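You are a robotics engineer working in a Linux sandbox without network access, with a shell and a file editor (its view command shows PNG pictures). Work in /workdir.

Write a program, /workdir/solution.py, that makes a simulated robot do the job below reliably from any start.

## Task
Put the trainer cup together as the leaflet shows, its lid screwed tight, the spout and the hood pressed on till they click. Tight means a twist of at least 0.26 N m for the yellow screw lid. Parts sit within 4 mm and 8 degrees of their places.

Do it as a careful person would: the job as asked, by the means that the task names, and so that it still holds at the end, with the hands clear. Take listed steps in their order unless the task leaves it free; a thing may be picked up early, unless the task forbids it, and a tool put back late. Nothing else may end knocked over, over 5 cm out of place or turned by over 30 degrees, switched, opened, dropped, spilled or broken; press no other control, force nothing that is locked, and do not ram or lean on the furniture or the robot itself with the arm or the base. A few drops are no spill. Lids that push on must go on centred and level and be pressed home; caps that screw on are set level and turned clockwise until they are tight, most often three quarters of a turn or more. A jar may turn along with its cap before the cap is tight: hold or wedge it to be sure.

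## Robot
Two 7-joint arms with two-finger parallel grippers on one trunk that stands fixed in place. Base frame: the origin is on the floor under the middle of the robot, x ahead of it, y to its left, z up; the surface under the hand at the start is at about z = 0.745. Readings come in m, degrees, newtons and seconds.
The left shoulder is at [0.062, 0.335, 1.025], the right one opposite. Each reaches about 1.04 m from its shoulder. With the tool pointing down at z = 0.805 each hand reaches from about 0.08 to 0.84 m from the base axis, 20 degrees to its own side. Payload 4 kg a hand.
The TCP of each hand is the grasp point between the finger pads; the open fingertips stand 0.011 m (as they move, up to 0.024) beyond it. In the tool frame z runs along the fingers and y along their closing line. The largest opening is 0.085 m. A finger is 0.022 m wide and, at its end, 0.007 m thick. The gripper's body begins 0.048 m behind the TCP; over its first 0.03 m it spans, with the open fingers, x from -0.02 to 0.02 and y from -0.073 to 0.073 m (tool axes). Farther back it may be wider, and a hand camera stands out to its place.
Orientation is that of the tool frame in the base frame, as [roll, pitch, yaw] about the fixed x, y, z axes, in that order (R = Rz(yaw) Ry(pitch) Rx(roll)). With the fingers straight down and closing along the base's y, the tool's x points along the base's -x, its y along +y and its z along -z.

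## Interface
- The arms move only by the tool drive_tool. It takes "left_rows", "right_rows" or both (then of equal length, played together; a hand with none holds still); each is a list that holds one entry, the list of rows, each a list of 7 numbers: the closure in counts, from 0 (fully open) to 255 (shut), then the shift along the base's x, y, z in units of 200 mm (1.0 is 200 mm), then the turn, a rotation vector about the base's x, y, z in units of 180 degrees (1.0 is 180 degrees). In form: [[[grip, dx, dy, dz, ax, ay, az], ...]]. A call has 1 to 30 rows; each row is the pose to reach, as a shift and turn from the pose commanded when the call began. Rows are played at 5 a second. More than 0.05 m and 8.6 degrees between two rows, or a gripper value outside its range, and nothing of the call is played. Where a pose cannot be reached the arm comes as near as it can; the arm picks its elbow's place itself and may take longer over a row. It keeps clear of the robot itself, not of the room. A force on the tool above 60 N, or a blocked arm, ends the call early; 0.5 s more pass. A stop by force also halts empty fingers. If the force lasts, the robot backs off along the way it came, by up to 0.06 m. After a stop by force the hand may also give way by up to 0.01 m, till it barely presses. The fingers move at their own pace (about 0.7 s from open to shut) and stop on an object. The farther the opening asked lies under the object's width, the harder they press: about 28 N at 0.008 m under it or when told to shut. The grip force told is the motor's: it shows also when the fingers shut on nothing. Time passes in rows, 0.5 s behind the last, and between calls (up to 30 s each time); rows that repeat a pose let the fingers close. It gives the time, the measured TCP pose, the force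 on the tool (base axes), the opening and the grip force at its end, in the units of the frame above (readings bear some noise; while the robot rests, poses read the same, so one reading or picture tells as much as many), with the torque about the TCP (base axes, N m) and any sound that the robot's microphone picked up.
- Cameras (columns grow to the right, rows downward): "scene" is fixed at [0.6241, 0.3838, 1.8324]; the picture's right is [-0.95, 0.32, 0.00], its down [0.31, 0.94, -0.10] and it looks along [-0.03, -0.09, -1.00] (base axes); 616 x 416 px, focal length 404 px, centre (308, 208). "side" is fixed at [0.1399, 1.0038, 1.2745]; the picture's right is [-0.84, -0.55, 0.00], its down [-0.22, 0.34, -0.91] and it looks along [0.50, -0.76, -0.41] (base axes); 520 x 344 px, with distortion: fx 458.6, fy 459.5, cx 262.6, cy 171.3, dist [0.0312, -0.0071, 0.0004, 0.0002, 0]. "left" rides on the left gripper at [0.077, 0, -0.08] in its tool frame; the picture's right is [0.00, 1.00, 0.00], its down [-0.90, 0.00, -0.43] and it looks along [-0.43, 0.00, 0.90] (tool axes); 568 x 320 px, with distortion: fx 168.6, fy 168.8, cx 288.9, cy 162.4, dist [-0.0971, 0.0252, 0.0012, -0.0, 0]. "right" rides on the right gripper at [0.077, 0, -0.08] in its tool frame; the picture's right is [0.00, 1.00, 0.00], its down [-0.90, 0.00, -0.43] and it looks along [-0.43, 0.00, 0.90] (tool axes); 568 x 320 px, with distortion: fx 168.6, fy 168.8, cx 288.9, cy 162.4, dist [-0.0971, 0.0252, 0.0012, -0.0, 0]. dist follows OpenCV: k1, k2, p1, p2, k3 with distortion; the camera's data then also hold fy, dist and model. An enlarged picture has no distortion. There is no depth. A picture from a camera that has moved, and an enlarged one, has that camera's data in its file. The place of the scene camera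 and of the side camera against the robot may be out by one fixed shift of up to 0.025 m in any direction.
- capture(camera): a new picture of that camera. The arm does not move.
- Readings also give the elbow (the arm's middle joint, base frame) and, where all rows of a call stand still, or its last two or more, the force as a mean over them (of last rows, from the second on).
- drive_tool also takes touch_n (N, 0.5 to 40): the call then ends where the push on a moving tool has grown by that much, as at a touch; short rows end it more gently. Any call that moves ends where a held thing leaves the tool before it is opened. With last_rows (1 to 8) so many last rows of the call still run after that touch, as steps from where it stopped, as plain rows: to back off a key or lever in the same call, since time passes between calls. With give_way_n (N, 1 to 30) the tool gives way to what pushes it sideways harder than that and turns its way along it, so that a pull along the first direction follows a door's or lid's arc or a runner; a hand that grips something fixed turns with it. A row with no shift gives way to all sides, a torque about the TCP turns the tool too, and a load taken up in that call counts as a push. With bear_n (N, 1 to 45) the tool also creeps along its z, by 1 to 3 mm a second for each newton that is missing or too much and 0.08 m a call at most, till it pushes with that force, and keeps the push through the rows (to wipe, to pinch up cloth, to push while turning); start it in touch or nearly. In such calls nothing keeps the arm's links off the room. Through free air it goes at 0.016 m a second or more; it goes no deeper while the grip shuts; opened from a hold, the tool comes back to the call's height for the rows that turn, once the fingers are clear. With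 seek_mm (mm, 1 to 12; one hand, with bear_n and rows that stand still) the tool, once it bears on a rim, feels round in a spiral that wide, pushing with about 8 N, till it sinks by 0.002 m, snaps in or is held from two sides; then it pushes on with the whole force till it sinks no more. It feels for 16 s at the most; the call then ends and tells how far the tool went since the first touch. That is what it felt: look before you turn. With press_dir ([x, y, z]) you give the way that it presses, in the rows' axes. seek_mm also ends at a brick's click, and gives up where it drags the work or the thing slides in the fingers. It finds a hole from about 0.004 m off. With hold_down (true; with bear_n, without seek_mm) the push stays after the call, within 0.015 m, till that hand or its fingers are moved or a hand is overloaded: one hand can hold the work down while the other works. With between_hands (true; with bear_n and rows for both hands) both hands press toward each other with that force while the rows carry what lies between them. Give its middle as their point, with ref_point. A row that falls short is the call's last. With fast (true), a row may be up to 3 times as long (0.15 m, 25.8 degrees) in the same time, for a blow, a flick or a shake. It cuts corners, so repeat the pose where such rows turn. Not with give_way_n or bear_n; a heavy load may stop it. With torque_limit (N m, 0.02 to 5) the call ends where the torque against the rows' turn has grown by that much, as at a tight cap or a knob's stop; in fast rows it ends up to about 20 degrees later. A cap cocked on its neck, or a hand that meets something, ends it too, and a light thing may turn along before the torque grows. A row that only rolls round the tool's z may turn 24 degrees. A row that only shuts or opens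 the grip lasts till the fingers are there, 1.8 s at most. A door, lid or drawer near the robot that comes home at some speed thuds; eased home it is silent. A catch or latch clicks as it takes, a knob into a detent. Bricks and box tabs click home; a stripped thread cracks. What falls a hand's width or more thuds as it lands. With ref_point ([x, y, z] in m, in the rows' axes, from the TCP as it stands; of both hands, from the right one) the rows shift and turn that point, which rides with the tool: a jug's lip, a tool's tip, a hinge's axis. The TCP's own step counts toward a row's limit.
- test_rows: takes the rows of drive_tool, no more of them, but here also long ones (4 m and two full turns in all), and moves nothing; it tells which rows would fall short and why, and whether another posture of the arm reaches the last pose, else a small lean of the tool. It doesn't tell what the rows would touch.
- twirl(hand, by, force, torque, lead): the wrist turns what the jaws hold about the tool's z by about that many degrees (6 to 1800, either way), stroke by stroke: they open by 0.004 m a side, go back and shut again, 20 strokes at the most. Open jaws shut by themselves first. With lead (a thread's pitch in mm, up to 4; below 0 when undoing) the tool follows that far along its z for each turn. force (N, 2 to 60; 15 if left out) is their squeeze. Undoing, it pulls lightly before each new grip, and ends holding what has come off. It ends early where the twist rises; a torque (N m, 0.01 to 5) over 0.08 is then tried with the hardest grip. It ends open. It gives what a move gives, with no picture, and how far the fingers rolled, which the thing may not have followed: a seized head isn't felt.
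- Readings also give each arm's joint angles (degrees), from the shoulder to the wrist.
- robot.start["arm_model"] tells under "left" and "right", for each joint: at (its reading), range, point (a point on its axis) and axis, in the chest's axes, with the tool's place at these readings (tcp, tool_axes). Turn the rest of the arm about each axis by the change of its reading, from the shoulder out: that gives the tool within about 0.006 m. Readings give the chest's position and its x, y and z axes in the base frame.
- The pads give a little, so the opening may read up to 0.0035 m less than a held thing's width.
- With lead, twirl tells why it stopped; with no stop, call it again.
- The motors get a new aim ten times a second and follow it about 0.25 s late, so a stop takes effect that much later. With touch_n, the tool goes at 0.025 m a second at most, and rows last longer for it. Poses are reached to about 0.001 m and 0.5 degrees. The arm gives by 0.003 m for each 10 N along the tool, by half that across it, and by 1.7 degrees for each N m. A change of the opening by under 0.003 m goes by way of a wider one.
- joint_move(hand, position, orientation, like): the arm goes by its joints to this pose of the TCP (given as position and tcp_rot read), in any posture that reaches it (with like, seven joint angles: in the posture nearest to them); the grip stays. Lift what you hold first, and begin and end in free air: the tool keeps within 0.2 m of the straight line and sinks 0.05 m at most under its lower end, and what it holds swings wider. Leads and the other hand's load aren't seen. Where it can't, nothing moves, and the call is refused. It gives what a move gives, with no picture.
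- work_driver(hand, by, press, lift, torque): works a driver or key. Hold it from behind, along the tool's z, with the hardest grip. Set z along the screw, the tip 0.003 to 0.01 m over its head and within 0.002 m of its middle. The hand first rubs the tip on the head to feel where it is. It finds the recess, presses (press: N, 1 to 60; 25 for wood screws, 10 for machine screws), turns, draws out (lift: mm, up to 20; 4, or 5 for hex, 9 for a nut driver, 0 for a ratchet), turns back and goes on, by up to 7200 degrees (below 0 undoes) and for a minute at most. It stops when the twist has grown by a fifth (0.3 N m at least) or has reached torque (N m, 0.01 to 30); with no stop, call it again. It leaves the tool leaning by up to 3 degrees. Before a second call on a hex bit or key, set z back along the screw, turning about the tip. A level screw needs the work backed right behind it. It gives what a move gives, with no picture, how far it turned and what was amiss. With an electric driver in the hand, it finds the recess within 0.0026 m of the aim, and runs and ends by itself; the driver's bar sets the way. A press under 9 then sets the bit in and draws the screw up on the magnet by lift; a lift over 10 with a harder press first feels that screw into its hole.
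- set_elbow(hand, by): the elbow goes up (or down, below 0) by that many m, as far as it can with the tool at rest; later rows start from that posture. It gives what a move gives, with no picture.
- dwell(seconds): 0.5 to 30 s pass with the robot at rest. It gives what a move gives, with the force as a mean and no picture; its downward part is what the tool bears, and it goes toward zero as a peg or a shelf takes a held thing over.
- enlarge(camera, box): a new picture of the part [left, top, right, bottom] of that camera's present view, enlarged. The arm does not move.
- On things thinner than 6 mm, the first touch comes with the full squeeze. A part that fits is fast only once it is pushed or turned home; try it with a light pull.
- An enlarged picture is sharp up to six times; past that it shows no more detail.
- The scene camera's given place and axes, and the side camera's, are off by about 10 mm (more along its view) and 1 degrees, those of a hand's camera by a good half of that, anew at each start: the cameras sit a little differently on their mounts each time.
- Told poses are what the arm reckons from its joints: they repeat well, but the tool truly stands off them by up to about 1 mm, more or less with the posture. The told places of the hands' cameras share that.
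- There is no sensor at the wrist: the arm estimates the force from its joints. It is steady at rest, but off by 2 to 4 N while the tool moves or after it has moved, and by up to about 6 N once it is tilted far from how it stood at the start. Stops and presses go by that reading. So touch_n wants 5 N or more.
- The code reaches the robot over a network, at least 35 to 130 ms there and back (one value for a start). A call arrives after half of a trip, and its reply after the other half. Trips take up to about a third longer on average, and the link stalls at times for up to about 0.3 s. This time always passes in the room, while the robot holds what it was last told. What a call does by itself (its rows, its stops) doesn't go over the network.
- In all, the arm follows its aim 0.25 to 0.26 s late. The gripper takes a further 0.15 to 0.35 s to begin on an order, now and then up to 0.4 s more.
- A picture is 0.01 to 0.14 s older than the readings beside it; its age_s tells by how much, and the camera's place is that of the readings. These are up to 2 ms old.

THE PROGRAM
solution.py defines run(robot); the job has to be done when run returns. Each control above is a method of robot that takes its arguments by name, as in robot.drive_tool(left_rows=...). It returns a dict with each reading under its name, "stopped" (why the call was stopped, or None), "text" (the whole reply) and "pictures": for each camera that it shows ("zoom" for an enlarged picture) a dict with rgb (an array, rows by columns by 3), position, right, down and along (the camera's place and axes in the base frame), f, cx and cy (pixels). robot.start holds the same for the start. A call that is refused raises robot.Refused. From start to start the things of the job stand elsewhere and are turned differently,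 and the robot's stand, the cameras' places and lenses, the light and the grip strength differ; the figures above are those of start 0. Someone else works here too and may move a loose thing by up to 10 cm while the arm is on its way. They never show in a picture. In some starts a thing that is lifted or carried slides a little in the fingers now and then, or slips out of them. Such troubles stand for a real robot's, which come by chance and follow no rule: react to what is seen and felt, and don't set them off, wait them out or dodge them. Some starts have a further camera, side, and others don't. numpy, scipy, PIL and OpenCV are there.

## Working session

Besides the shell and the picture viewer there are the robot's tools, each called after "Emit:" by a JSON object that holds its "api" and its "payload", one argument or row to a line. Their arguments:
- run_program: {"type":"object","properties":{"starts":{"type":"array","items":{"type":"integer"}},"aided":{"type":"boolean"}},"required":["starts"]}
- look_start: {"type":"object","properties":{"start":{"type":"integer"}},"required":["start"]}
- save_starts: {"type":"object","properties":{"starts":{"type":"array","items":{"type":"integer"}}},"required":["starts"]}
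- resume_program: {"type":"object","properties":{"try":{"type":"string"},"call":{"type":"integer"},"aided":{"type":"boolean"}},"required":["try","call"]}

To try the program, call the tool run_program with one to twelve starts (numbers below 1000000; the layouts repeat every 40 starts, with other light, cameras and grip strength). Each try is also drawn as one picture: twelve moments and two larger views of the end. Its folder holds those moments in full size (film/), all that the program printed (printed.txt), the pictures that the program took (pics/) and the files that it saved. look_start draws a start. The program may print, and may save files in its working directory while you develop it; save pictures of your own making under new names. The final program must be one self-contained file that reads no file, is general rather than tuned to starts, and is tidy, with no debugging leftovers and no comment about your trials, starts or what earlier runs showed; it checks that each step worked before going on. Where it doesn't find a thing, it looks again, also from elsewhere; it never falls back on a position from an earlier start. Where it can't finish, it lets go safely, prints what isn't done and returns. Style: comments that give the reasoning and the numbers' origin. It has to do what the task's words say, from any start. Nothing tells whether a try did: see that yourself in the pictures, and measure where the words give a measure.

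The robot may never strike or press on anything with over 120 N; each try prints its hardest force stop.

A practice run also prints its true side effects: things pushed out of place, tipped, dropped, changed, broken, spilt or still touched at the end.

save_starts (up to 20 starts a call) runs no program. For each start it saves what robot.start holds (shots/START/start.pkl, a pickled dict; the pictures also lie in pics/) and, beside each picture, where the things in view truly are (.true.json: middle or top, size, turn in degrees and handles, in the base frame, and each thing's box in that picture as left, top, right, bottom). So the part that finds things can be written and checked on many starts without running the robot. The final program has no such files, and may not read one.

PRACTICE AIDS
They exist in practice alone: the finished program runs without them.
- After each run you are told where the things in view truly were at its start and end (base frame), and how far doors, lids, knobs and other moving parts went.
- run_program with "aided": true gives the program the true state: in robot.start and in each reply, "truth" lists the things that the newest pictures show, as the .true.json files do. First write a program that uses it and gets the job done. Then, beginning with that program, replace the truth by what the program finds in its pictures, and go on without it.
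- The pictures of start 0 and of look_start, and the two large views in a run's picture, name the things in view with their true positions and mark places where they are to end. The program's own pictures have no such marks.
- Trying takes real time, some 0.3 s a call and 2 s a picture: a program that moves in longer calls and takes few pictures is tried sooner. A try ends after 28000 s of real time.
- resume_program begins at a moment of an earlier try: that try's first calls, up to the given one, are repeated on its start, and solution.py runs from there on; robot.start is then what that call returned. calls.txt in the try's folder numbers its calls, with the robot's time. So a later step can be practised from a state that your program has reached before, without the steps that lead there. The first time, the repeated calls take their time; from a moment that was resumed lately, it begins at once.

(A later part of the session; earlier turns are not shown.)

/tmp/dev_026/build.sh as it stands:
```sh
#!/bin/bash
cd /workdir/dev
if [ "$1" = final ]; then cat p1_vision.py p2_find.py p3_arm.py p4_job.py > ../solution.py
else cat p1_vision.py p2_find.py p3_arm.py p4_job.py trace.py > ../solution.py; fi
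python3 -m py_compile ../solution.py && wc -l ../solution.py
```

```bash
cd /workdir && sed -n 1,400p dev/p4_job.py
```

```text
# ---------------------------------------------------------------- the job

# Places and bearings of the left camera that take in the table from 0.39 m above it. The last
# one looks across the front strip, and its other bearing shows up the camera's mounting error.
SURVEY = [((0.64, 0.55), 30), ((0.64, 0.32), 0), ((0.64, 0.10), -30), ((0.46, 0.06), -90)]
WIDER = [((0.70, 0.70), 45), ((0.42, 0.50), 90), ((0.72, 0.32), 0), ((0.70, -0.08), -40), ((0.40, -0.05), -90)]
# The right hand waits beyond the table's things, or stands by, nearly level, with its elbow out.
PARKED = pose((0.32, -0.35, 1.0), tool_axes(30)), [0, 5, 0, 120, 0, 60, 30]
STANDBY = pose((0.40, -0.05, 1.0), tool_axes(90, 80)), [-35, 80, -70, 125, 60, -15, 45]
# From this posture the left arm reaches the whole table with its joints far from their ends.
READY = pose((0.48, 0.40, 1.04), tool_axes(10)), [-10, 15, 0, 95, 0, 70, 0]
MATE = {RING: CUP, BASKET: CUP, STRAW: BASKET, SEAL: BASKET, LID: CUP, SPOUT: LID, HOOD: LID}
# How far short of its seat (mm) the hand may be stopped. The fingertips may meet the cup first, and
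# the loose parts then drop in by themselves; a part that misses its hole stops much higher.
SHORT = {RING: 8, BASKET: 15, STRAW: 15, SEAL: 4, LID: 3.5, SPOUT: 8, HOOD: 8}
PITCH, TURNS = 4, 540               # the lid's thread: mm a turn, and degrees down to its seat
TIGHT = 0.26                        # N m, from the task
PLAY = 14 * MM                      # how much wider than a part the fingers stand round it
# Where a fallen part is held, and its width there (x, z and width in mm): the ring by a handle.
SIDE_GRIP = {CUP: (0, 70, 58), RING: (56.3, 25, 7.5), BASKET: (0, 28, 38), STRAW: (0, 117, 11.2),
             SEAL: (0, 7.5, 47.6), LID: (0, 16, 58.6), SPOUT: (0, 7, 28.7), HOOD: (0, 17, 54)}
LEAFLET = np.array([np.cos(np.radians(36)), 0, -np.sin(np.radians(36))])    # it leans back so far


def grip_pose(part, bearing, tilt=0):
    """The TCP's pose with the part's axis 8 mm inside the pads, and their end at part.tips."""
    T = part.place()
    axes = turn(-righting(T)) @ tool_axes(bearing, tilt)
    height = part.tips + 8 * MM * np.cos(np.radians(tilt)) + 6 * MM * abs(np.sin(np.radians(tilt)))
    return pose(carry(T, UP * height) - axes[:, 2] * (fingertip(part.width) - 8 * MM), axes)


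def slant_of(T):
    """The tilt that the tool needs to hold a part upright, given the part's pose in the tool."""
    return np.degrees(np.arctan2(T[0, 2], -T[2, 2]))


def best_rest(part, slant):
    """The least lean at which a part held so can be put down, and the tool's tilt for it.

    Beyond 75 degrees the wrist would meet the table, and below -30 the camera.
    """
    rests = [(rest, slant - np.sign(slant) * rest) for rest in (0, LYING[part], 180)]
    return next((rest for rest in rests if -32 < rest[1] < 77), (360, 0))


def held_spread(part):
    """The pads fix a part along their closing line; across it, it may slide and swing."""
    return spread((4, 0.4, 4), (1.5 if part in (SEAL, RING) else 0.6, 6, 6 if part is RING else 0))


def hold_pose(back, handles=0):
    """The right hand `back` from its hold on the cup, midway up the gaps inside the handles."""
    axes = tool_axes(90 + handles, 80)      # 10 degrees down keeps the wrist off the table
    return pose(CUP.position() + UP * 63 * MM - axes[:, 2] * (6 * MM + back), axes)


def stack():
    return [part for part in PARTS if part is CUP or part.carrier is CUP]


def stack_top():
    return max(carry(part.place(), part.points)[:, 2].max() for part in stack())


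def askew():
    """Degrees by which the handles are off square to the bear, which lies toward the cup's -y."""
    return wrap(heading(RING.place()[:3, 0]) - heading(CUP.place()[:3, 0]), 180)


class Job:
    def __init__(self, robot):
        self.robot, self.left, self.right = robot, Arm(robot, "left"), Arm(robot, "right")
        self.left.other, self.right.other = self.right, self.left
        self.fixtures = []          # columns that are not parts: the straw's peg
        self.views = []             # the first survey
        self.sightings = []         # the parts in it
        self.site = None            # where the cup is put together
        self.watching = False       # whether the right hand is beside the cup
        self.origin = None          # where the part in the left hand was taken from
        self.turning = False        # whether that part has fallen and is being turned over
        self.turned = 0             # degrees that the lid has been turned
        self.seated = [CUP]         # parts that have been seen in their places
        self.fast = set()           # parts that are screwed tight or have clicked

    # ------------------------------------------------------------ getting about

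    def columns(self, without=None):
        return self.fixtures + [column(carry(part.place(), piece)) for part in PARTS for piece in part.pieces
                                if part.known and part is not without and part.carrier is not self.left]

    def right_columns(self):
        """The right hand, from its fingers to its wrist, while it is low over the table."""
        sizes = [(0, 0.05, 0.03), (0.08, 0.08, 0.12), (0.16, 0.055, 0.09), (0.24, 0.05, 0.06), (0.32, 0.06, 0.08)]
        places = [carry(self.right.goal, -back * UP) for back, _, _ in sizes]
        return [[x, y, radius, z + above] for (x, y, z), (_, radius, above) in zip(places, sizes) if self.watching]

    def travel(self, target, rest=2):
        """Empty, the left hand keeps above any loose part, seen or not."""
        floor = TABLE + (RIM if self.left.load() else 0.10)
        self.left.travel(target, self.columns() + self.right_columns(), floor, rest)

    def withdraw(self):
        """Takes the empty left hand straight up and away, and its arm into its best posture."""
        left = self.left
        left.aim(left.pose)
        high = moved(left.goal, UP * max(READY[0][2, 3] - left.goal[2, 3], 0))
        left.drive(moved(left.goal, UP * 0.02), step=0.01)
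        left.drive(moved(high, left.shortfall(high)))
        left.swing(*READY)

    def park_right(self):
        if self.watching:
            self.right.travel(STANDBY[0], self.columns(), TABLE, rest=0)
            self.watching = False
            self.right.swing(*PARKED)

    def watch(self):
        """Brings the right camera to where it sees the whole cup from the side."""
        if not self.watching:
            self.right.swing(*STANDBY)
            self.watching = True
        target = hold_pose(0.10)
        if distance(target[:3, 3], self.right.position()) > 0.01:
            self.right.set_fingers(CUP.radius * 2 + 10 * MM, wait=False)
            self.right.travel(target, self.columns(), TABLE, rest=3)

    def over_cup(self, bearing, rest=2):
        self.travel(pose([*CUP.position()[:2], stack_top() + 0.045], tool_axes(bearing)), rest)

    # ------------------------------------------------------------ finding things

    def overlook(self, place, bearing):
        axes = tool_axes(bearing, 8)
        lens = min(place[0], 0.72), place[1], TABLE + 0.39      # farther out stands the leaflet
        self.travel(pose(lens - axes @ self.left.mount[:3, 3], axes), rest=3)

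    def survey(self, places):
        views = []
        for (x, y), bearing in places:
            self.overlook((x, y), bearing)
            views += [self.left.look(), self.left.look(np.array([x - 0.03, y, TABLE]), 0.22)]
        return views

    def calibrate(self, sightings):
        """Parts on a table of known height, seen from several sides, tell how the camera sits."""
        parts = dict.fromkeys(part for _, part in sightings)
        for part in parts:
            ground(part, 0 if part is CUP else TRAY / 2)
        unknown = {part: spread((15, 15, 0.3)) if part is CUP else table_spread(part) for part in parts}
        return fit(sightings, {self.left.camera: spread(5, 0.5), **unknown})

    def explore(self):
        self.right.swing(*PARKED)
        self.left.swing(*READY)
        self.views = self.survey(SURVEY)
        self.left.camera.balance(self.views)
        found = [part for part in PARTS if part is not STRAW and locate(part, self.views)]
        if len(found) < 3:
            raise Trouble("the parts are not on the table")
        self.sightings = [sighting for part in found for sighting in in_sight(self.views, part)]
        self.calibrate(self.sightings)
        for part in PARTS:
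            if not part.known and not locate(part, self.views):
                self.search(part)
        self.fixtures = [[*STRAW.position()[:2], 4 * MM, TABLE + 0.04]]

    def search(self, part):
        """Looks for a part from above its last place, and then over the whole table."""
        x, y = part.position()[:2]
        nearby = [((x + 0.12, y + 0.03), 15), ((x + 0.06, y - 0.08), -45)] if part.known else []
        part.lost = True
        self.park_right()
        for places in (nearby, WIDER, SURVEY):
            if places and locate(part, self.survey(places), any_way=True) and self.examine(part):
                part.lost = False
                return
        raise Trouble(f"the {part.name} is nowhere to be seen")

    def examine(self, part):
        """Enlarged views from all round tell just how a part lies."""
        views, middle = [], part.middle()
        for bearing in (-120, -40, 40, 120):
            self.overlook(middle + turn(UP * bearing) @ (0.13, 0, 0), bearing)
            views.append(self.left.look(middle, part.size + 0.03))
        return locate(part, views, near=middle, any_way=True)

    def close_up(self, part):
        return self.left.look(part.middle(), part.size + 8 * MM)

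    def measure(self, part, reaches=(8, 4, 2, 1)):
        """A close look at a part that stands free. False if it is not where it was."""
        before, loose = part.pose, part.carrier is None
        if loose:
            ground(part, TRAY / 2)
        if fit([(self.close_up(part), part)], {part: table_spread(part) if loose else spread(3, 5)}, reaches)[0] < 0.5:
            part.pose = before
            return False
        if loose:
            ground(part, 0, TRAY)
        return True

    def glance(self, around):
        """A wide look for things near a place that someone has moved. Returns the view."""
        view = self.left.look()
        for part in PARTS:
            if part.carrier is None and part is not STRAW and distance(part.position(), around) < 0.25:
                before = part.pose
                if locate(part, [view], near=before[:3, 3]) and distance(part.position(), before[:3, 3]) < 0.012:
                    part.pose = before
        return view

    # ------------------------------------------------------------ picking up

    def rims(self, view, around):
        """Columns along the trays' rims near a place: where the wood ends at something pale."""
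        grid = level_grid(around[:2] - 0.06, around[:2] + 0.06, 2 * MM, TABLE + RIM * 0.7)
        coloured = np.any([view.mask(part) for part in PARTS if part is not STRAW], 0)
        pale = ~view.wood() & ~grown(coloured, 3) & (view.rgb.min(-1) > 0.25 * np.median(view.rgb))
        pale = cv2.morphologyEx(np.uint8(view.at(pale, grid) > 0.5), cv2.MORPH_OPEN, np.ones((3, 3)))
        wood = cv2.morphologyEx(np.uint8(view.at(view.wood(), grid) > 0.5), cv2.MORPH_OPEN, np.ones((3, 3)))
        return [[x, y, 1.5 * MM, TABLE + RIM] for x, y, _ in grid[(pale > 0) & grown(wood, 3)][::2]]

    def plan_grip(self, part, extra=(), blocked=()):
        """The grip with the most room round the hand; tilted only as far as reach and room demand."""
        columns = self.columns(without=part)[len(self.fixtures) * (part is STRAW):] + list(extra)
        if part is RING:
            columns += [column(carry(part.place(), piece)) for piece in part.pieces[1:]]
        columns = [c for c in columns if distance(c, part.position()) < 0.25]
        behind = np.array([max(part.position()[0] + 0.035, 0.65), 0, TABLE])    # the leaflet may begin here
        points, outward = hand_points(part.width + PLAY), heading(part.position() - self.left.shoulder)
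        best = (-np.inf, None)
        for tilt, aside in product(range(-30, 51, 10), range(-170, 181, 10)):
            grip = grip_pose(part, outward + aside, tilt)
            if self.left.reaches(grip, moved(grip, UP * 0.09)):
                hand = carry(grip, points)
                free = min(room(hand, columns, 0.012), ((behind - hand[points[:, 2] < -0.045]) @ LEAFLET).min())
                failed = sum(abs(wrap(outward + aside - bearing, 180)) < 35 for bearing in blocked)
                score = free / MM - max(0.2 * tilt, -0.5 * tilt) - 0.02 * abs(aside) - 5 * (abs(aside) > 120) - 15 * failed
                best = max(best, (score, grip), key=lambda choice: choice[0])
        if best[1] is None:
            raise Trouble(f"the {part.name} is out of reach")
        return best[1]

    def pick(self, part):
        left, blocked = self.left, []
        for _ in range(8):
            if part.lost:
                self.search(part)
            if part.fallen():
                if self.turn_over(part):
                    return
                continue
            grip = self.plan_grip(part)
            crowded = room(carry(grip, hand_points(OPEN)), self.right_columns(), 1) < 0.04
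            if part.carrier is None and (crowded or distance(self.right.reading("elbow"), grip[:3, 3]) < 0.3):
                self.park_right()
            left.set_fingers(part.width + PLAY, wait=False)
            self.travel(moved(grip, UP * 0.09))
            before = part.position()
            view = self.glance(before)
            left.aim(left.pose)
            if distance(part.position(), before) > 0.02:
                continue
            if not self.measure(part):
                part.lost = True
                continue
            grip = self.plan_grip(part, self.rims(view, part.position()) if part.tips < RIM else [], blocked)
            if abs(wrap(bearing_of(grip) - left.bearing)) > 25:
                self.travel(moved(grip, UP * 0.09), rest=0)
            left.move(moved(grip, UP * 0.07), moved(grip, UP * (part.height - part.tips + 8 * MM)), step=0.03)
            if left.drive(grip, step=5 * MM, rest=2, touch_n=6):
                blocked.append(bearing_of(grip))
            elif self.close_on(part):
                return
            left.move(moved(left.goal, UP * 0.06), step=0.025)
        raise Trouble(f"the {part.name} could not be picked up")

    def close_on(self, part):
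        """A last look, since the part may have been moved; then the fingers shut and lift it."""
        left = self.left
        if not self.measure(part, (6, 3, 1.5, 1)):
            return False
        wanted = grip_pose(part, bearing_of(left.pose), slant_of(inverse(left.pose) @ part.place()))
        error = wanted[:3, 3] - left.position()
        if np.linalg.norm(error) > 8 * MM:
            return False
        if np.linalg.norm(error) > 1.2 * MM:
            left.drive(moved(left.goal, error), step=5 * MM, rest=1, touch_n=6)
        if not left.grasp(part.width):
            left.set_fingers(part.width + PLAY)
            return False
        if part.carrier is None:
            self.origin = part.position()
        part.put(part.place(), left)
        part.pose = moved(part.pose, (0, -carry(part.pose, part.pivot)[1], 0))      # the pads centre it
        left.move(moved(left.goal, UP * (0.05 if part is STRAW else 0.02)), step=0.012)
        return True

    # ------------------------------------------------------------ putting down

    def upright(self, part, foot, bearing):
        """The left hand's pose, with that bearing, that stands the held part upright on `foot`."""
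        T = moved(self.left.pose, vector=righting(part.place()))
        T = moved(T, vector=UP * (bearing - bearing_of(T)))
        return moved(T, foot - carry(T, part.pose[:3, 3]))

    def choose_bearing(self, part, foot):
        """The fingers should close about along y, which the camera at the side judges worst."""
        bearings = np.arange(-165, 150, 15)
        if part is RING:    # its handles go along x, square to the bear
            level = moved(self.left.pose, vector=righting(part.place()))
            bearing = bearing_of(level) - heading(level[:3, :3] @ part.pose[:3, 0])
            bearings = wrap(bearing + np.array([0, 180]) + 10) - 10
        poses = [self.upright(part, foot, bearing) for bearing in bearings]
        cost = [20 * (np.linalg.norm(self.left.shortfall(T)) / MM + max(self.left.bend(T) - 100, 0))
                + abs(wrap(bearing, 180)) + abs(bearing) / 6 for bearing, T in zip(bearings, poses)]
        return bearings[np.argmin(cost)]

    def release(self, part, carrier=None):
        self.left.set_fingers(self.left.width + PLAY)
        part.put(part.place(), carrier)

    def stand(self, part, foot):
        """Stands the held part on the table."""
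        bearing = self.choose_bearing(part, foot)
        self.travel(self.upright(part, foot + UP * (0.05 if part is STRAW else 0.024), bearing))
        self.left.drive(self.upright(part, foot - UP * 0.015, bearing), step=4 * MM, touch_n=6)
        self.release(part)
        part.put(moved(part.place(), UP * (foot[2] - part.position()[2])))

    def bare_wood(self, low, high):
        """A grid on the table, and how far the bare wood reaches round each of its points."""
        grid = level_grid(low, high, 4 * MM, TABLE)
        wood = np.any([view.at(view.wood(), grid) > 0.5 for view in self.views], 0)
        wood = cv2.morphologyEx(np.uint8(wood), cv2.MORPH_CLOSE, np.ones((3, 3)))
        return grid, cv2.distanceTransform(np.pad(wood, 1), cv2.DIST_L2, 5)[1:-1, 1:-1] * 4 * MM

    # ------------------------------------------------------------ righting a fallen part

    def plan_side_grip(self, part):
        """The TCP's pose in a fallen part's frame: with room, and turning it as far up as can be."""
        x, z, width = np.multiply(SIDE_GRIP[part], MM)
        columns = [c for c in self.columns(without=part) if distance(c, part.position()) < 0.35]
        points, shut, floor = hand_points(width + PLAY), hand_points(width), part.lowest() + 0.5 * MM
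        rolls, sides = ((90, -90), (x, -x)) if part is RING else (range(0, 360, 10), (0,))
        slants = (-120, -105, -90, -75, -60, 60, 75, 90, 105, 120, 135, 150, 165, 180)
        # Where on the pads it is held (mm along the tool's x, and from their end): flat things near a corner.
        holds = (0, 8), (0, 4), (7, 3.5), (-7, 3.5)
        best = (-np.inf, None)
        for side, roll, slant, (across, depth) in product(sides, rolls, slants, holds):
            axes = tool_axes(roll, slant)
            grip = pose((side, 0, z) - axes @ (across * MM, 0, fingertip(width) - depth * MM), axes)
            T = part.place() @ grip
            before = T @ pose(-0.09 * UP)
            if T[2, 2] < -0.5 and carry(T, shut)[:, 2].min() > floor and self.left.reaches(T, before):
                free = room(np.vstack([carry(T, points), carry(before, points)]), columns, 0.012)
                rest, tilt = best_rest(part, slant)
                score = free / MM + depth - rest / 10 - abs(tilt) / 10 - 30 * abs(T[2, 1])
                best = max(best, (score, grip), key=lambda choice: choice[0])
        if best[1] is None:
            raise Trouble(f"the fallen {part.name} is out of reach")
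        return best[1]

    def turn_over(self, part):
        """Takes a fallen part from its side and puts it down further up. True if it is kept in the hand."""
        left, width = self.left, SIDE_GRIP[part][2] * MM
        grip = self.plan_side_grip(part)
        left.set_fingers(width + PLAY, wait=False)
        self.travel(part.place() @ grip @ pose(-0.09 * UP), rest=3)
        part.lost = True
        if fit([(self.close_up(part), part)], {part: spread((8, 8, 0), (0, 0, 8))})[0] < 0.4:
            return False
        left.aim(left.pose)
        left.move(part.place() @ grip @ pose(-0.05 * UP), step=0.02)
        left.drive(part.place() @ grip, step=5 * MM, rest=2, touch_n=6)
        if not left.grasp(width):
            left.set_fingers(width + PLAY)
            left.move(left.goal @ pose(-0.05 * UP), step=0.02)
            return False
        part.put(part.place(), left)
        part.lost, self.turning = False, True
        left.move(moved(left.goal, UP * 0.02), step=0.012)
        if part is STRAW and best_rest(part, slant_of(part.pose))[0] == 0:      # it cannot stand by itself
            self.turning = False
            return True
        self.set_down(part)
        return False

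    def choose_spot(self, part):
        """The hand's pose that rests the held part on bare wood, where it is easy to take again."""
        left, columns = self.left, self.columns()
        tilt = best_rest(part, slant_of(part.pose))[1]
        points = np.vstack([hand_points(left.width + PLAY), carry(part.pose, part.points[::3])])
        grid, bare = (values[::7, ::7] for values in self.bare_wood((0.1, -0.25), (0.75, 0.9)))
        best = (-np.inf, None)
        for spot, wood in zip(grid[bare > 0.03], bare[bare > 0.03]):
            for bearing in range(-120, 121, 20) if 0.36 < distance(spot, left.shoulder) < 0.54 else ():
                T = pose(axes=tool_axes(bearing, tilt))
```

```bash
cd /workdir && sed -n 400,770p dev/p4_job.py
```

```text
                T = pose(axes=tool_axes(bearing, tilt))
                T = moved(T, spot - carry(T @ part.pose, UP * part.height / 2))
                T = moved(T, UP * (TABLE - carry(T, points)[:, 2].min()))
                if left.reaches(T, moved(T, UP * 0.03)) and carry(T, points)[:, 0].max() < 0.68:
                    score = (3 * room(carry(T, points), columns, 0.03) + room(spot[None], columns, 0.1)
                             + min(wood, 0.08) - 0.1 * distance(spot, part.position()))
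                    best = max(best, (score, T), key=lambda choice: choice[0])
        if best[1] is None:
            raise Trouble(f"there is no free place for the {part.name}")
        return best[1]

    def set_down(self, part):
        left, T = self.left, self.choose_spot(part)
        self.travel(moved(T, UP * 0.024))
        left.drive(moved(T, -UP * MM), step=4 * MM, rest=1, touch_n=6)
        self.release(part)
        part.lost, self.turning = True, False
        left.move(left.goal @ pose(-0.05 * UP), step=0.015)
        self.withdraw()

    # ------------------------------------------------------------ the cup

    def choose_site(self):
        """Bare wood near the robot, with room for the right hand to come in from the right."""
        grid, free = self.bare_wood((0.10, -0.05), (0.65, 0.50))
        for x, y, radius, _ in self.columns(without=CUP):
            free = np.minimum(free, np.hypot(grid[..., 0] - x, np.minimum(grid[..., 1] - y, 0)) - radius)
        x, y = grid[..., 0], grid[..., 1]
        score = np.minimum(free, 0.12) - 0.1 * np.abs(y - 0.21)
        score[(x < 0.275) | (x > 0.48) | (y < 0.15) | (y > 0.28)] = -1      # where both arms work well
        best = np.unravel_index(score.argmax(), score.shape)
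        if free[best] < 0.045:
            raise Trouble("there is no free place for the cup")
        return grid[best]

    def place_cup(self):
        """Stands the cup on its site, and sets both cameras by it."""
        left, right = self.left, self.right
        if CUP.carrier is left or CUP.lost or self.site is None or distance(CUP.position(), self.site) > 0.03:
            if CUP.carrier is not left:
                self.pick(CUP)
            self.site = self.choose_site()
            self.stand(CUP, self.site)
        sightings = [sighting for sighting in self.sightings if sighting[1] is not CUP]
        for bearing in (-100, 80):
            self.over_cup(bearing, rest=3)
            sightings.append((left.look(CUP.middle(), 0.07), CUP))
        if fit(sightings[-1:], {CUP: table_spread(CUP)})[0] < 0.5 or min(self.calibrate(sightings)[-2:]) < 0.5:
            CUP.lost = True
            raise Trouble("the cup is not where it was put")
        CUP.put(pose([*CUP.position()[:2], TABLE]))
        self.watch()
        right.camera.balance([right.look(CUP.position(), 0.06)])
        if fit([(right.look(CUP.middle(), 0.075), CUP)], {right.camera: spread(5, 0.5)}, (12, 6, 3, 1.5, 1))[0] < 0.5:
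            raise Trouble("the right camera does not see the cup")

    def bear_angle(self):
        """Degrees from the cup's -y side to the bear on its label, or None if that is not in view."""
        view = self.right.look(CUP.middle(), 0.07)
        if fit([(view, CUP)], {CUP: spread((2, 1, 0))})[0] < 0.4:
            raise Trouble("the cup is not where it was")
        # The bear is 60 degrees wide and 22 to 54 mm up; it fills 0.3 of this patch.
        angle, height = np.meshgrid(np.radians(np.arange(-60, 61)), np.arange(20, 56) * MM)
        surface = np.dstack([CUP.radius * np.sin(angle), -CUP.radius * np.cos(angle), height]) + CUP.position()
        brown = view.at(view.chroma()[..., 0] > 0.3, surface) > 0.5
        if brown.mean() < 0.02:
            return None
        middle = np.degrees(angle[brown].mean())
        return middle + np.sign(middle) * 100 * max(0.26 - brown.mean(), 0)     # part may be round the side

    def face_bear(self):
        """Turns the bear to the right camera, so that the right hand can get between the handles."""
        left = self.left
        for _ in range(7):
            angle = self.bear_angle()
            if angle is not None and abs(angle) < 4:
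                return
            angle = 150 if angle is None else angle
            grip = grip_pose(CUP, angle / 2 - 10)
            left.set_fingers(CUP.width + PLAY, wait=False)
            if left.pose[2, 3] > grip[2, 3] + 0.01:
                self.over_cup(bearing_of(grip), rest=0)
                if left.drive(grip, step=5 * MM, rest=1, touch_n=6):
                    raise Trouble("the left hand cannot get round the cup")
            else:
                left.roll(bearing_of(grip) - left.bearing)
            left.grasp(CUP.width)
            left.roll(-angle)
            left.set_fingers(CUP.width + PLAY)
        raise Trouble("the cup's bear label was not found")

    def read_cup_turn(self):
        """False if the bear is too far round the side to be read well."""
        angle = self.bear_angle()
        if angle is not None:
            CUP.put(pose(CUP.position(), turn(UP * angle)))
        return angle is not None and abs(angle) < 15

    def find_cup(self):
        """Finds the cup again, with all that is on it, by the colour of its topmost part."""
        top, ringed, before = [part for part in self.seated if part is not STRAW][-1], RING in self.seated, CUP.pose
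        x, y = CUP.position()[:2]
        grid = level_grid((x - 0.15, y - 0.15), (x + 0.15, y + 0.15), 2 * MM, carry(top.place(), top.pivot)[2])
        for place in (((x + 0.14, y + 0.03), 0), ((x + 0.08, y + 0.12), 60)):
            view = self.survey([place])[0]
            patch = view.at(view.mask(top), grid) > 0.5
            if patch.sum() < 30:
                continue
            centre = np.append(np.median(grid[patch], 0)[:2], TABLE)
            view, fits = self.left.look(centre + UP * 0.07, 0.10), []
            yaws = sorted(range(-75, 91, 15), key=abs) if ringed else [0]
            for guess in [before] + [pose(centre, turn(UP * yaw) @ before[:3, :3]) for yaw in yaws]:
                CUP.put(guess)
                shares = fit(in_sight([view], top) + in_sight([view], RING) * ringed or [(view, CUP)],
                             {CUP: spread((15, 15, 0), (0, 0, 8))}, (20, 12, 6, 3, 1.5))
                fits.append((np.mean(shares), CUP.pose))
                if min(shares) > 0.7:
                    break
            share, CUP.pose = max(fits, key=lambda choice: choice[0])
            if share > 0.5:
                return True
        CUP.pose = before
        return False

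    # ------------------------------------------------------------ joining a part to the cup

    def compare(self, part, limits):
        """Fits the part and the cup in both cameras at once, so that the cameras' errors cancel."""
        cameras = [self.left.camera, self.right.camera]
        before = {body: body.pose for body in (*cameras, CUP, part)}
        foot = part.position()
        low, high = TABLE + 0.045, max(foot[2] + min(part.height, 0.06), stack_top()) + 0.01
        views = [self.right.look(np.append(foot[:2], (low + high) / 2), max((high - low) / 2, 0.045)),
                 self.left.look((part.middle() * 2 + CUP.middle()) / 3, max(part.radius + 0.025, 0.055))]
        sightings = [(view, p) for p in [part] + [p for p in stack() if p not in (part, STRAW)] for view in views]
        unknown = {part: limits, CUP: spread((3, 3, 0), (0, 0, 0 if part is RING else 3)),
                   **{camera: spread(0.4, 0.15) for camera in cameras}}
        side, above, cup = refit(sightings, unknown, part)
        seen = side > 0.5 and above > 0.3 and cup > 0.4
        for body in cameras if seen else before:
            body.pose = before[body]
        return seen

    def seat_height(self, part):
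        return part.seat + (PITCH * MM * max(TURNS - self.turned, 0) / 360 if part is LID else 0)

    def seat(self, part):
        """Where the part's foot comes to rest when it is put on."""
        return np.append(MATE[part].position()[:2], TABLE + self.seat_height(part))

    def offer(self, part, nudge):
        """Lines the held part up above its seat and lowers it. True if it went all the way."""
        left = self.left
        lift = UP * (stack_top() + 0.008 - self.seat(part)[2] - (0.048 if part is RING else 0))
        bearing = self.choose_bearing(part, self.seat(part))
        # It comes in higher at first, as it may have slid down in the fingers.
        self.travel(self.upright(part, self.seat(part) + lift + UP * 0.012, bearing), rest=3)
        self.watch()
        if part is RING and not self.read_cup_turn():
            raise Trouble("the cup has turned")
        for look in range(5):
            if not self.compare(part, held_spread(part)):
                raise Trouble(f"the {part.name} or the cup is not where it should be")
            left.aim(left.pose)
            if part is RING:
                bearing -= askew()
            off, tilt = distance(part.position(), self.seat(part) + nudge), lean(part.place())
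            left.move(self.upright(part, self.seat(part) + lift + nudge, bearing), step=0.01, rest=2)
            if look and off < 2 * MM and tilt < 2:
                break
        home = self.upright(part, self.seat(part) + nudge, bearing)
        left.clicked = False
        left.drive(moved(home, -UP * 4 * MM), step=5 * MM, touch_n=6)
        if not left.holds():
            raise Trouble(f"the {part.name} has left the fingers")
        down = left.pose[2, 3] - home[2, 3] < SHORT[part] * MM
        return self.press(part, down) if part in (SPOUT, HOOD) else down

    def press(self, part, down):
        """Presses a part that is down on its seat harder and harder, till it clicks."""
        left = self.left
        for force in (12, 20, 28):
            if down and not left.clicked:
                left.drive(left.goal, rest=4, bear_n=force)
        if left.clicked:
            self.fast.add(part)
        left.drive(left.pose)
        return left.clicked

    def sits(self, part):
        """Whether the part, let go, is in its place: well within the task's 4 mm and 8 degrees."""
        self.over_cup(self.left.bearing)
        self.watch()
        if part in (RING, LID):
            self.read_cup_turn()
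        tilt = 0.5 if part is STRAW else 2.5     # only the straw's top shows, and its collar lies flat
        seen = self.compare(part, spread((2, 1.2, 3), (tilt, tilt, 6 if part is RING else 0)))
        miss, slack = part.position() - self.seat(part), 1.6 if part in self.fast else 1
        good = (seen and np.hypot(*miss[:2]) < 3 * MM * slack and abs(miss[2]) < 2.5 * MM * slack
                and lean(part.place()) < 4 * slack and (part is not RING or abs(askew()) < 5))
        if good:
            self.seated.append(part)
        return good

    def join(self, part):
        if part.carrier is CUP and self.sits(part):
            return
        if part in self.fast:       # pulling at it would lift the whole cup
            raise Trouble(f"the {part.name} has clicked, but is not seen in its place")
        if part.carrier is not self.left:
            if part is RING and RING.carrier is None:
                self.watch()
                self.face_bear()
            self.pick(part)
        # Further tries are shifted along y, which the cameras judge worst.
        if not any(self.offer(part, np.array([0, nudge * MM, 0])) for nudge in (0, 1.2, -1.2, 2.4, -2.4)):
            raise Trouble(f"the {part.name} does not go on")
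        self.release(part, CUP)
        if part in self.fast:
            part.put(pose(self.seat(part)), CUP)
        if not self.sits(part):
            raise Trouble(f"the {part.name} does not sit right")

    # ------------------------------------------------------------ screwing the lid on

    def let_cup_go(self):
        if self.right.closure == 255:
            self.right.set_fingers(CUP.radius * 2 + 10 * MM)
            self.right.move(moved(self.right.goal, -0.10 * self.right.goal[:3, 2]), step=0.02, rest=2)

    def hold_cup(self):
        right, handles = self.right, wrap(heading(RING.place()[:3, 0]), 180)
        right.move(hold_pose(0.10, handles), hold_pose(0.04, handles), step=0.02)
        if right.drive(hold_pose(0, handles), step=5 * MM, rest=1, touch_n=8):
            right.move(hold_pose(0.10, handles), step=0.02)
            raise Trouble("the right hand cannot get round the cup")
        right.set_fingers(0)
        if abs(right.reading("opening") - 2 * CUP.radius) > 3.5 * MM:
            raise Trouble("the right hand has not got hold of the cup")

    def run_down(self):
        """Spins the lid down its thread, to 15 degrees before the seat."""
        left = self.left
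        while self.turned < TURNS - 20:
            reply = left.call("twirl", hand="left", by=TURNS - 15 - self.turned, force=20, torque=TIGHT, lead=PITCH)
            self.turned += reply["fingers rolled"]
            left.aim(left.pose)
            left.bearing = wrap(left.bearing + 10) - 10
            if reply["fingers rolled"] < 5:
                raise Trouble("the lid has jammed on its thread")
        if left.bearing < -60:
            left.roll(-left.bearing)

    def twist(self):
        """The torque on the left hand, with some offset. One reading is 0.15 N m off, so it takes five."""
        return np.mean([self.left.call("dwell", seconds=0.5)["left_torque"][2] for _ in range(5)])

    def tighten(self):
        """Turns on in steps that add 0.2 N m at most, to twice the twist asked or till a grip slips.

        A weak grip lets the cup slip not far above TIGHT, so the hand also presses it on the table.
        """
        left = self.left
        left.set_fingers(0)
        slack, twists = [self.twist()], [0] * 8
        while left.bearing > -150:
            left.move(moved(left.goal, vector=-5 * UP), bear_n=3.5)
            self.turned += 5
            if self.turned < TURNS:
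                slack.append(self.twist())
                continue
            twists.append(self.twist() - np.mean(slack))
            if np.mean(twists[-2:]) > 2 * TIGHT or np.mean(twists[-8:]) > 1.2 * TIGHT:
                return True
        return np.mean(twists[-8:]) > TIGHT - 0.05      # the offset is known no better

    def screw(self):
        left = self.left
        if LID not in self.fast:
            self.over_cup(135, rest=0)      # from here the wrist has the longest way clockwise
            self.watch()
            self.read_cup_turn()
            if not self.compare(LID, spread((1, 1, 2))):
                raise Trouble("the cup is not where it was")
            self.hold_cup()
            left.set_fingers(LID.width + PLAY, wait=False)
            if left.drive(grip_pose(LID, 135), step=5 * MM, rest=1, touch_n=6):
                raise Trouble("the left hand cannot get round the lid")
            self.run_down()
            if self.tighten():
                self.fast.add(LID)
            LID.pose = pose([*LID.pose[:2, 3], LID.seat])
            left.set_fingers(LID.width + PLAY)
            self.let_cup_go()
            self.withdraw()
        if LID not in self.fast:
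            raise Trouble("the lid does not get tight")
        if not self.sits(LID):
            raise Trouble("the lid is tight but not down on its seat")

    # ------------------------------------------------------------ the order of work

    def recover(self, let_go):
        """After a mishap: gets both hands clear, and looks where the cup is now."""
        left, part = self.left, self.left.load()
        left.aim(left.pose)
        self.right.aim(self.right.pose)
        if part and not left.holds():           # it has slipped out, over the cup perhaps onto it
            if part is not CUP and distance(part.position(), CUP.position()) < 0.02:
                part.put(pose(self.seat(part)), CUP)
            else:
                part.put(pose([*part.position()[:2], TABLE]))
                part.lost = True
            self.turning = False
        elif part and self.turning:
            self.withdraw()
            self.set_down(part)
        elif part in self.fast:
            self.release(part, CUP)
        elif part and let_go:
            left.drive(moved(left.goal, UP * 0.02), step=0.01)
            self.stand(part, self.origin)
        elif not part and left.reading("opening") > left.asked() + 3 * MM:
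            left.set_fingers(left.reading("opening") + PLAY)
        self.let_cup_go()
        self.withdraw()
        self.park_right()
        if self.site is not None and not CUP.lost and not left.load():
            self.find_cup()

    def steps(self):
        yield "finding the parts", self.explore
        yield "standing the cup", self.place_cup
        for part in PARTS[1:]:
            yield f"putting on the {part.name}", lambda part=part: self.join(part)
            if part is LID:
                yield "tightening the lid", self.screw

    def work(self):
        """Takes each step, up to five times. Returns the names of the steps that are not done."""
        steps = list(self.steps())
        for index, (name, step) in enumerate(steps):
            for attempt in range(5):
                try:
                    if attempt:     # a first mishap is no reason to give up a good grip
                        self.recover(let_go=attempt > 1 and self.left.load() is not STRAW)
                    step()
                    break
                except (Trouble, self.robot.Refused) as trouble:
                    print(f"While {name}: {trouble}.")
            else:
                return [name for name, _ in steps[index:]]
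        return []


def run(robot):
    job = Job(robot)
    left_over = job.work()
    try:
        job.recover(let_go=True) if left_over else job.withdraw()
        job.park_right()
    except (Trouble, robot.Refused) as trouble:
        print("Clearing the hands:", trouble)
    print("Not done: " + ", ".join(left_over) if left_over else "The trainer cup is together.")
```

```bash
cd /workdir && cat dev/trace.py; cat dev/t_find.py; cat dev/t_bench.py; nproc; free -g; df -h . | tail -1
```

```text
# ================================================================ DEV TRACE (not in the final file)
import pickle as _pk, time as _tm, traceback as _tb, os as _os
_N={'cup':'blue trainer cup','handle ring':'orange handle ring','fruit basket':'green fruit basket','straw':'white inner straw','seal ring':'pink seal ring','screw lid':'yellow screw lid','spout':'teal spout','hood':'purple hood'}
_T={}; _S={'clock':0,'n':0,'depth':0,'fits':0}; _LOG=open('trace.txt','w'); _FITS=[]
np.set_printoptions(precision=1,suppress=True,linewidth=220)
def _log(*a): print('%6.1f #%-3d'%(_S['clock'],_S['n']),' '*_S['depth'],*a,file=_LOG,flush=True)
def _nm(x):
    if isinstance(x,Part): return x.name
    if isinstance(x,np.ndarray): return str((x[:3,3]*1000).round())+' b%.0f'%bearing_of(x)+' t%.0f'%(180-lean(x)) if x.shape==(4,4) else str(x*1000)
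    return repr(x)[:40]
class _Robot:
    def __init__(s,r): s._r=r; s.start=r.start; s.Refused=r.Refused
    def __getattr__(s,k):
        def f(**kw):
            try: r=getattr(s._r,k)(**kw)
            except s._r.Refused as e: _log('REFUSED',k,e); raise
            _S['n']+=1; _S['clock']=r.get('clock',_S['clock'])
            for t in r.get('truth') or []: _T[t['name']]=dict(t,n=_S['n'])
            notes=[l[:150] for l in r['text'].split('\n') if not l.startswith(('clock','left_','right_','chest','left joints allow','right joints allow','taken','stopped'))]
            if k=='dwell': _S.setdefault('tq',[]).append((r['left_torque'][2],r['right_torque'][2]))
            if k=='dwell' and len(_S['tq'])==5: _log('tq',(np.mean(_S['tq'],0)*100).round(),(np.std(_S['tq'],0)*100).round()); _S['tq']=[]
            if k!='enlarge' and k!='dwell':
                h='left' if 'left_rows' in kw or kw.get('hand')=='left' else 'right'
                _log('.',k[:5],h[0],len(kw.get(h+'_rows',[[]])[0]),{a:b for a,b in kw.items() if a in('touch_n','bear_n','torque_limit')} or '',np.array(r[h+'_position'])*1000,'o%.1f g%.0f'%(r[h+'_opening']*1000,r[h+'_gripper_force']),'F',np.array(r[h+'_ft_force']),'q',np.array(r[h+'_joint angles']).round().astype(int),('el %s'%(np.array(r['right_elbow'])*100).round() if h=='right' else ''),(r['stopped'] or '')[:90],notes or '')
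            return r
        return f
def _err(p):
    t=_T.get(_N[p.name])
    if t is None or t['n']<_S['n']-5: return ''
    return 'err%s tilt %.1f/%s'%((p.middle()-t['centre'])*1000,lean(p.place()),t['tilt'])+(' yaw %.1f/%s'%(heading(p.place()[:3,0]),t['yaw']) if p in (RING,CUP) else '')
def _overlay(view,parts):
    im=np.clip(view.rgb,0,255).astype('u1').copy()
    for part in parts:
        p,uv,n=view.outline(part); o,seen=view.edges(part,uv,n,4)
        for q,a,s in zip(uv,o,seen):
            cv2.circle(im,tuple(map(int,q*8)),8,(0,255,0) if s and abs(a)<1.2 else (255,255,0) if s and abs(a)<2.5 else (255,0,0),-1,cv2.LINE_AA,3)
    return im
_fit=fit
def fit(sightings,unknown,reaches=(8,4,2,1)):
    if _S.get('quiet'): return _fit(sightings,unknown,reaches)
    return _report(sightings,unknown,_fit(sightings,unknown,reaches))
def _report(sightings,unknown,shares,note=''):
    _S['fits']+=1
    views=list(dict.fromkeys(v for v,_ in sightings))
    _log('FIT',_S['fits'],' '.join('%s%.2f'%(p.name.split()[-1][:2],s) for (v,p),s in zip(sightings,shares))+note)
    for b in unknown:
        if isinstance(b,Camera): _log('     cam',b.pose[:3,3]*1000,turn_vector(b.pose[:3,:3])*10)
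        else: _log('     ',b.name,b.position()*1000,'lean %.1f'%lean(b.place()),_err(b),('held %s %s'%(carry(b.pose,b.pivot)*1000,np.degrees(b.pose[:2,2])) if isinstance(b.carrier,Arm) else ''))
    _os.makedirs('fits',exist_ok=True)
    cv2.imwrite('fits/%03d.jpg'%_S['fits'],np.hstack([cv2.copyMakeBorder(i,0,330-i.shape[0],0,0,0) for i in [_overlay(v,[p for w,p in sightings if w is v]) for v in views]])[...,::-1])
    return shares
_refit=refit
def refit(sightings,unknown,part):
    _S['quiet']=True; t0=_tm.time()
    try: r=_refit(sightings,unknown,part)
    finally: _S['quiet']=False
    _report(sightings,unknown,r,' %.1fs'%(_tm.time()-t0)); return r
_locate=locate
def locate(part,views,*a,**k):
    _S['quiet']=True
    try: r=_locate(part,views,*a,**k)
    finally: _S['quiet']=False
    _log('locate',part.name,r,part.position()*1000,'lean %.0f'%lean(part.place()),_err(part)); return r
_View=View.__init__
def _vi(s,picture,camera,fingers):
    _View(s,picture,camera,fingers)
    _FITS.append(dict(n=_S['n'],zoom=picture,mount=camera.pose,cast=camera.cast,fingers=fingers,truth=dict(_T),parts={p.name:p.place() for p in PARTS}))
View.__init__=_vi
def _wrap(name):
    f=getattr(Job,name)
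    def g(s,*a,**k):
        _log('>',name,*[_nm(x) for x in a if not isinstance(x,(list,View))]); _S['depth']+=1
        try:
            r=f(s,*a,**k)
        except Exception as e:
            _S['depth']-=1; _log('! ',name,repr(e)[:200]); raise
        _S['depth']-=1
        if r is not None and not isinstance(r,(list,View)): _log('<',name,_nm(r))
        return r
    setattr(Job,name,g)
for _k in ('explore','search','pick','plan_grip','close_on','stand','choose_site','bear_angle','offer','press','sits','join','screw','twist','park_right','recover','tighten','place_cup','face_bear','withdraw','find_cup'):
    if hasattr(Job,_k): _wrap(_k)
_run=run
def run(robot):
    t0=_tm.time()
    try: _run(_Robot(robot))
    except Exception: _log(_tb.format_exc()); print(_tb.format_exc()[-600:])
    _pk.dump(_FITS,open('views.pkl','wb')); print('real %.0f cpu %.0f'%(_tm.time()-t0,_tm.process_time()))
import sys,glob,pickle,time; sys.path.insert(0,'/workdir/dev')
import numpy as np
from tools import sheet
import types
def load(*files):
    S=types.ModuleType('S'); exec(''.join(open('/workdir/dev/'+f).read() for f in files),S.__dict__); return S
N={'cup':'blue trainer cup','handle ring':'orange handle ring','fruit basket':'green fruit basket','straw':'white inner straw','seal ring':'pink seal ring','screw lid':'yellow screw lid','spout':'teal spout','hood':'purple hood'}
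np.set_printoptions(precision=2,suppress=True,linewidth=200)
if __name__=='__main__':
  for f in sorted(glob.glob('/workdir/runs/008_start*/log.pkl')):
    S=load('p1_vision.py','p2_find.py'); L=pickle.load(open(f,'rb')); t0=time.time()
    cam=S.Camera(); views=[S.View(e['zoom'],cam,[]) for e in L if e['tag'].startswith('survey')]; cam.balance(views)
    tr=L[0]['truth']
    ok=[p for p in S.PARTS if p is not S.STRAW and S.locate(p,views)]
    for p in ok: p.pose[2,3]=S.TABLE+.002
    sights=[s for p in ok for s in S.in_sight(views,p)]
    sh=S.fit(sights,{cam:S.spread(5,.5),**{p:S.table_spread(p) for p in ok}})
    t1=time.time(); S.locate(S.STRAW,views)
    out=[]
    for p in S.PARTS:
        t=tr.get(N[p.name])
        if t is None: out.append('?'); continue
        out.append('%s'%((p.middle()-t['centre'])*1000).round().astype(int) if p.known else 'MISSING '+p.name)
    print(f[-15:-8],'%.1f %.1f'%(t1-t0,time.time()-t1),cam.pose[:3,3]*1000,S.turn_vector(cam.pose[:3,:3]),' '.join(out).replace('  ',' '),'minshare %.2f'%min(sh))
"""offline: two-camera fits and close-ups from perturbed truth"""
import sys,os; sys.path.insert(0,'/workdir/dev')
from t_edge import *
RUNS=[r for r in sorted(os.listdir('/workdir/runs')) if r[:3] in('023','026') or r[:3]>'026' and os.path.exists('/workdir/runs/%s/views.pkl'%r)]
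def truthset(S,f):
    """parts at their true places; None if unsure"""
    ok={}
    for p in S.PARTS:
        t=f['truth'].get(N[p.name]); p.carrier=None; p.known=t is not None
        if t is None: continue
        T=f['parts'][p.name].copy()
        if t['tilt']<=1: T=S.pose((0,0,0),S.turn((0,0,t['yaw'])))
        ok[p]=t['n']>=f['n']-1 and abs(S.lean(T)-t['tilt'])<2
        p.pose=T; p.pose=S.moved(T,np.array(t['centre'])-p.middle())
    return ok
def cases(S,runs,only=None):
    for run in runs:
        F=views_of(run); cams={}
        for a,b in pairs(F):
            ok=truthset(S,b); c=S.CUP.position()
            if not ok.get(S.CUP) or abs(c[2]-S.TABLE)>.002: continue
            on=[p for p in S.PARTS if p.known and S.distance(p.position(),c)<.02]
            part=max(on,key=S.PARTS.index)
            if part is S.CUP or not ok[part]: continue
            va,vb=mk(S,a,cams),mk(S,b,cams); true={p:p.place() for p in on}
            for p in on:
                if p not in(S.CUP,part): p.put(p.place(),S.CUP)
            held=part.position()[2]>S.TABLE+part.seat+.009
            if only and held!=(only=='H'): continue
            yield run,b['n'],part,held,va,vb,on,true,cams
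def pairbench(change=None,big=False,runs=RUNS,show=(),reaches=(8,4,2,1)):
    S=load('p1_vision.py','p2_find.py'); rng=np.random.default_rng(0); E={}; bad=[]; ims=[]
    if change: change(S)
    for run,n,part,held,va,vb,on,true,cams in cases(S,runs,'H' if big else None):
        hand=S.Body(); hand.pose=S.pose((0,0,0),S.tool_axes(S.heading(vb.told[:3,0])+90))
        part.put(part.place(),hand); k=4 if big and held else 1
        S.CUP.pose=S.moved(S.CUP.pose,np.r_[rng.normal(0,.001,2),0])
        part.pose=S.moved(part.pose,rng.normal(0,.001,3)*(k,.3,k),rng.normal(0,1,3)*(.3,k*1.5*held,0),S.carry(part.pose,part.pivot))
        stack=[p for p in on if p is not part and p is not S.STRAW]
        lim=S.spread((4,.4,4),(1.5 if part in (S.SEAL,S.RING) else .6,6,6*(part is S.RING))) if held else S.spread((2,1.2,3),(*[.5 if part is S.STRAW else 2.5]*2,6*(part is S.RING)))
        t0=time.time(); sh=S.refit([(v,p) for p in [part]+stack for v in (va,vb)],{part:lim,S.CUP:S.spread((3,3,0)),**{k:S.spread(.4,.15) for k in cams.values()}},part); t0=time.time()-t0
        e=((part.position()-true[part][:3,3])-(S.CUP.position()-true[S.CUP][:3,3]))*1000
        tilt=np.degrees(np.arccos(np.clip(part.place()[:3,2]@true[part][:3,2],-1,1)))
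        cnt=[len(v.outline(part)[0]) for v in (va,vb)]
        E.setdefault((S.PARTS.index(part),part.name,held),[]).append(np.r_[e,tilt,sh[:3],cnt,t0])
        if np.hypot(*e[:2])>2.5 or abs(e[2])>3.5 or tilt>3.5: bad.append((run[-8:],n,part.name,e.round(1).tolist(),round(tilt,1),np.round(sh[:3],2).tolist()))
        if (run[-2:],n) in show: ims.append(np.hstack([overlay(S,v,[part]+stack) for v in(va,vb)]))
    for k,e in sorted(E.items()):
        e=np.array(e)
        print('%-12s %s n%-3d rms'%(k[1],'HS'[not k[2]],len(e)),np.sqrt((e[:,:4]**2).mean(0)),'shares',e[:,4:7].mean(0),'min',e[:,4:7].min(0),'pts',e[:,7:9].min(0).astype(int),'t %.1f'%e[:,9].mean())
    print(len(bad),'bad'); [print('  ',*b) for b in bad[:12]]
    if ims: cv2.imwrite('/tmp/a.png',np.vstack(ims)[...,::-1])
if __name__=='__main__': pairbench(big=sys.argv[1]=='big')
2
               total        used        free      shared  buff/cache   available
Mem:               3           0           3           0           0           3
Swap:              0           0           0
/dev/vda        252G  6.0G   76G   8% /
```

```bash
cd /workdir && sed -i "s/'withdraw','find_cup'):/'withdraw','find_cup','examine','turn_over','set_down','plan_side_grip','choose_spot'):/" dev/trace.py && dev/build.sh && time python3 dev/t_find.py 2>&1 | cut -c1-260; cat dev/t_edge.py; cat dev/t_shape.py; cat dev/tools.py
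```

```text
1665 ../solution.py
Traceback (most recent call last):
  File "/workdir/dev/t_find.py", line 17, in <module>
    sh=S.fit(sights,{cam:S.spread(5,.5),**{p:S.table_spread(p) for p in ok}})
  File "<string>", line 411, in fit
ValueError: need at least one array to concatenate
"""errors of the two-camera fit against the truth, over recorded runs"""
import sys; sys.path.insert(0,'/workdir/dev')
from t_straw import *
def setup(S,f,base=None):
    for p in S.PARTS:
        T=f['parts'][p.name].copy(); t=f['truth'].get(N[p.name]); p.carrier=None; p.known=t is not None
        if t is not None:
            p.pose=T; p.pose=S.moved(T,np.array(t['centre'])-p.middle())
def pairs(F): return [(a,b) for a,b in zip(F,F[1:]) if isright(a) and not isright(b) and b['n']==a['n']+1]
def isright(f): z=f['zoom']; return z['position'][2]<.96 and z['along'][1]>.6
def evaluate(runs,change=None,show=None):
    rng=np.random.default_rng(0); E={}; ims=[]
    for run in runs:
        S=load('p1_vision.py','p2_find.py')
        if change: change(S)
        F=views_of(run); cams={}
        for a,b in pairs(F):
            va,vb=mk(S,a,cams),mk(S,b,cams); setup(S,b); c=S.CUP.position()
            on=[p for p in S.PARTS if p.known and S.distance(p.position(),c)<.02]
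            part=max(on,key=S.PARTS.index); true={p:p.middle() for p in on}
            for p in on:
                if p not in(S.CUP,part): p.put(p.place(),S.CUP)
            S.CUP.pose=S.moved(S.CUP.pose,np.r_[rng.normal(0,.001,2),0]); part.pose=S.moved(part.pose,rng.normal(0,.001,3))
            stack=[p for p in on if p is not part and p is not S.STRAW]
            sh=S.fit([(v,p) for p in [part]+stack for v in (va,vb)],{part:S.spread((3,3,3),(2,2,3 if part is S.RING else 0)),S.CUP:S.spread((3,3,0)),**{k:S.spread(.4,.15) for k in cams.values()}})
            E.setdefault(part.name,[]).append(np.r_[(part.middle()-true[part])*1000,(S.CUP.middle()-true[S.CUP])[:2]*1000,sh[:4]])
            if show and (run,b['n']) in show: ims.append(np.hstack([overlay(S,v,[part]+stack) for v in(va,vb)]))
    for k,e in E.items():
        e=np.array(e); rel=e[:,:2]-e[:,3:5]
        print('%-13s n%-3d mean'%(k,len(e)),e[:,:5].mean(0),'sd',e[:,:5].std(0),'relmax',abs(rel).max(0),'shares',e[:,5:].mean(0),e[:,5:7].max(1).min().round(2))
    if ims: cv2.imwrite('/tmp/a.png',np.vstack(ims)[...,::-1])
if __name__=='__main__':
    runs=['019_start41','020_start41','020_start42','020_start43']
    for sheen in (0,3,6,10):
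        print('sheen',sheen); evaluate(runs,lambda S:setattr(S,'SHEEN',sheen*1e-3),[('020_start42',43),('020_start41',88),('020_start43',99)] if sheen==6 else None)
import sys; sys.path.insert(0,'/workdir/dev')
from t_find import *
import cv2
def views_of(run):
    return pickle.load(open('/workdir/runs/%s/views.pkl'%run,'rb'))
def mk(S,f,cams):
    z=f['zoom']; key='r' if z['position'][2]<.96 and z['along'][1]>.6 else 'l'
    if key not in cams: cams[key]=S.Camera()
    c=cams[key]; c.pose=f['mount']; c.cast=f['cast']
    return S.View(z,c,f['fingers'])
def rect(S,v,c,half,z0,z1,scale=6):
    """picture rectified to the plane y=c[1]"""
    x,z=np.meshgrid(np.arange(-half,half,1/scale)*1e-3,np.arange(z1,z0,-1/scale)*1e-3)
    P=np.dstack([x+c[0],np.full_like(x,c[1]),z+c[2]])
    im=np.clip(S.sample(v.rgb,v.project(P)),0,255).astype('u1')
    for h in range(int(np.ceil(z0/2))*2,int(z1),2):
        r=int((z1-h)*scale); cv2.line(im,(0,r),(18 if h%10==0 else 8,r),(255,0,0),1)
        if h%10==0: cv2.putText(im,str(h),(20,r+4),0,.4,(255,0,0))
    return im
if __name__=='__main__':
    S=load('p1_vision.py','p2_find.py'); F=views_of('019_start41'); cams={}; ims=[]
    for f in F:
        if f['n'] in (100,103,108,111,127):
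            v=mk(S,f,cams); t=f['truth']['white inner straw']; c=np.array(t['centre'])-(0,0,.0645)
            ims.append(rect(S,v,c,20,-20,70,7))
    cv2.imwrite('/tmp/a.png',np.hstack(ims)[...,::-1])
import cv2,numpy as np
def overlay(S,view,sights,k=2,crop=None):
    im=cv2.resize(np.clip(view.rgb,0,255).astype('u1'),None,fx=k,fy=k,interpolation=cv2.INTER_CUBIC)
    for v,place,part,T,hidden in sights:
        if v is not view: continue
        p,uv,n=view.outline(part,T,place,hidden)
        if not len(p): continue
        o,seen=view.edges(part,uv,n,4)
        for q,a,s in zip(uv,o,seen):
            c=(0,255,0) if s and abs(a)<1 else (255,255,0) if s and abs(a)<2.5 else (255,0,0)
            cv2.circle(im,tuple(np.int32(((q+.5)*k-.5)*8)),6,c,-1,cv2.LINE_AA,3)
    return im
def sheet(ims,cols,name='/workdir/dev/a.png'):
    h=max(i.shape[0] for i in ims); w=max(i.shape[1] for i in ims)
    ims=[np.pad(i,((0,h-i.shape[0]),(0,w-i.shape[1]),(0,0))) for i in ims]
    ims+=[ims[0]*0]*(-len(ims)%cols)
    cv2.imwrite(name,np.vstack([np.hstack(ims[i:i+cols]) for i in range(0,len(ims),cols)])[...,::-1])
real	0m0.855s
user	0m0.901s
sys	0m0.057s
```

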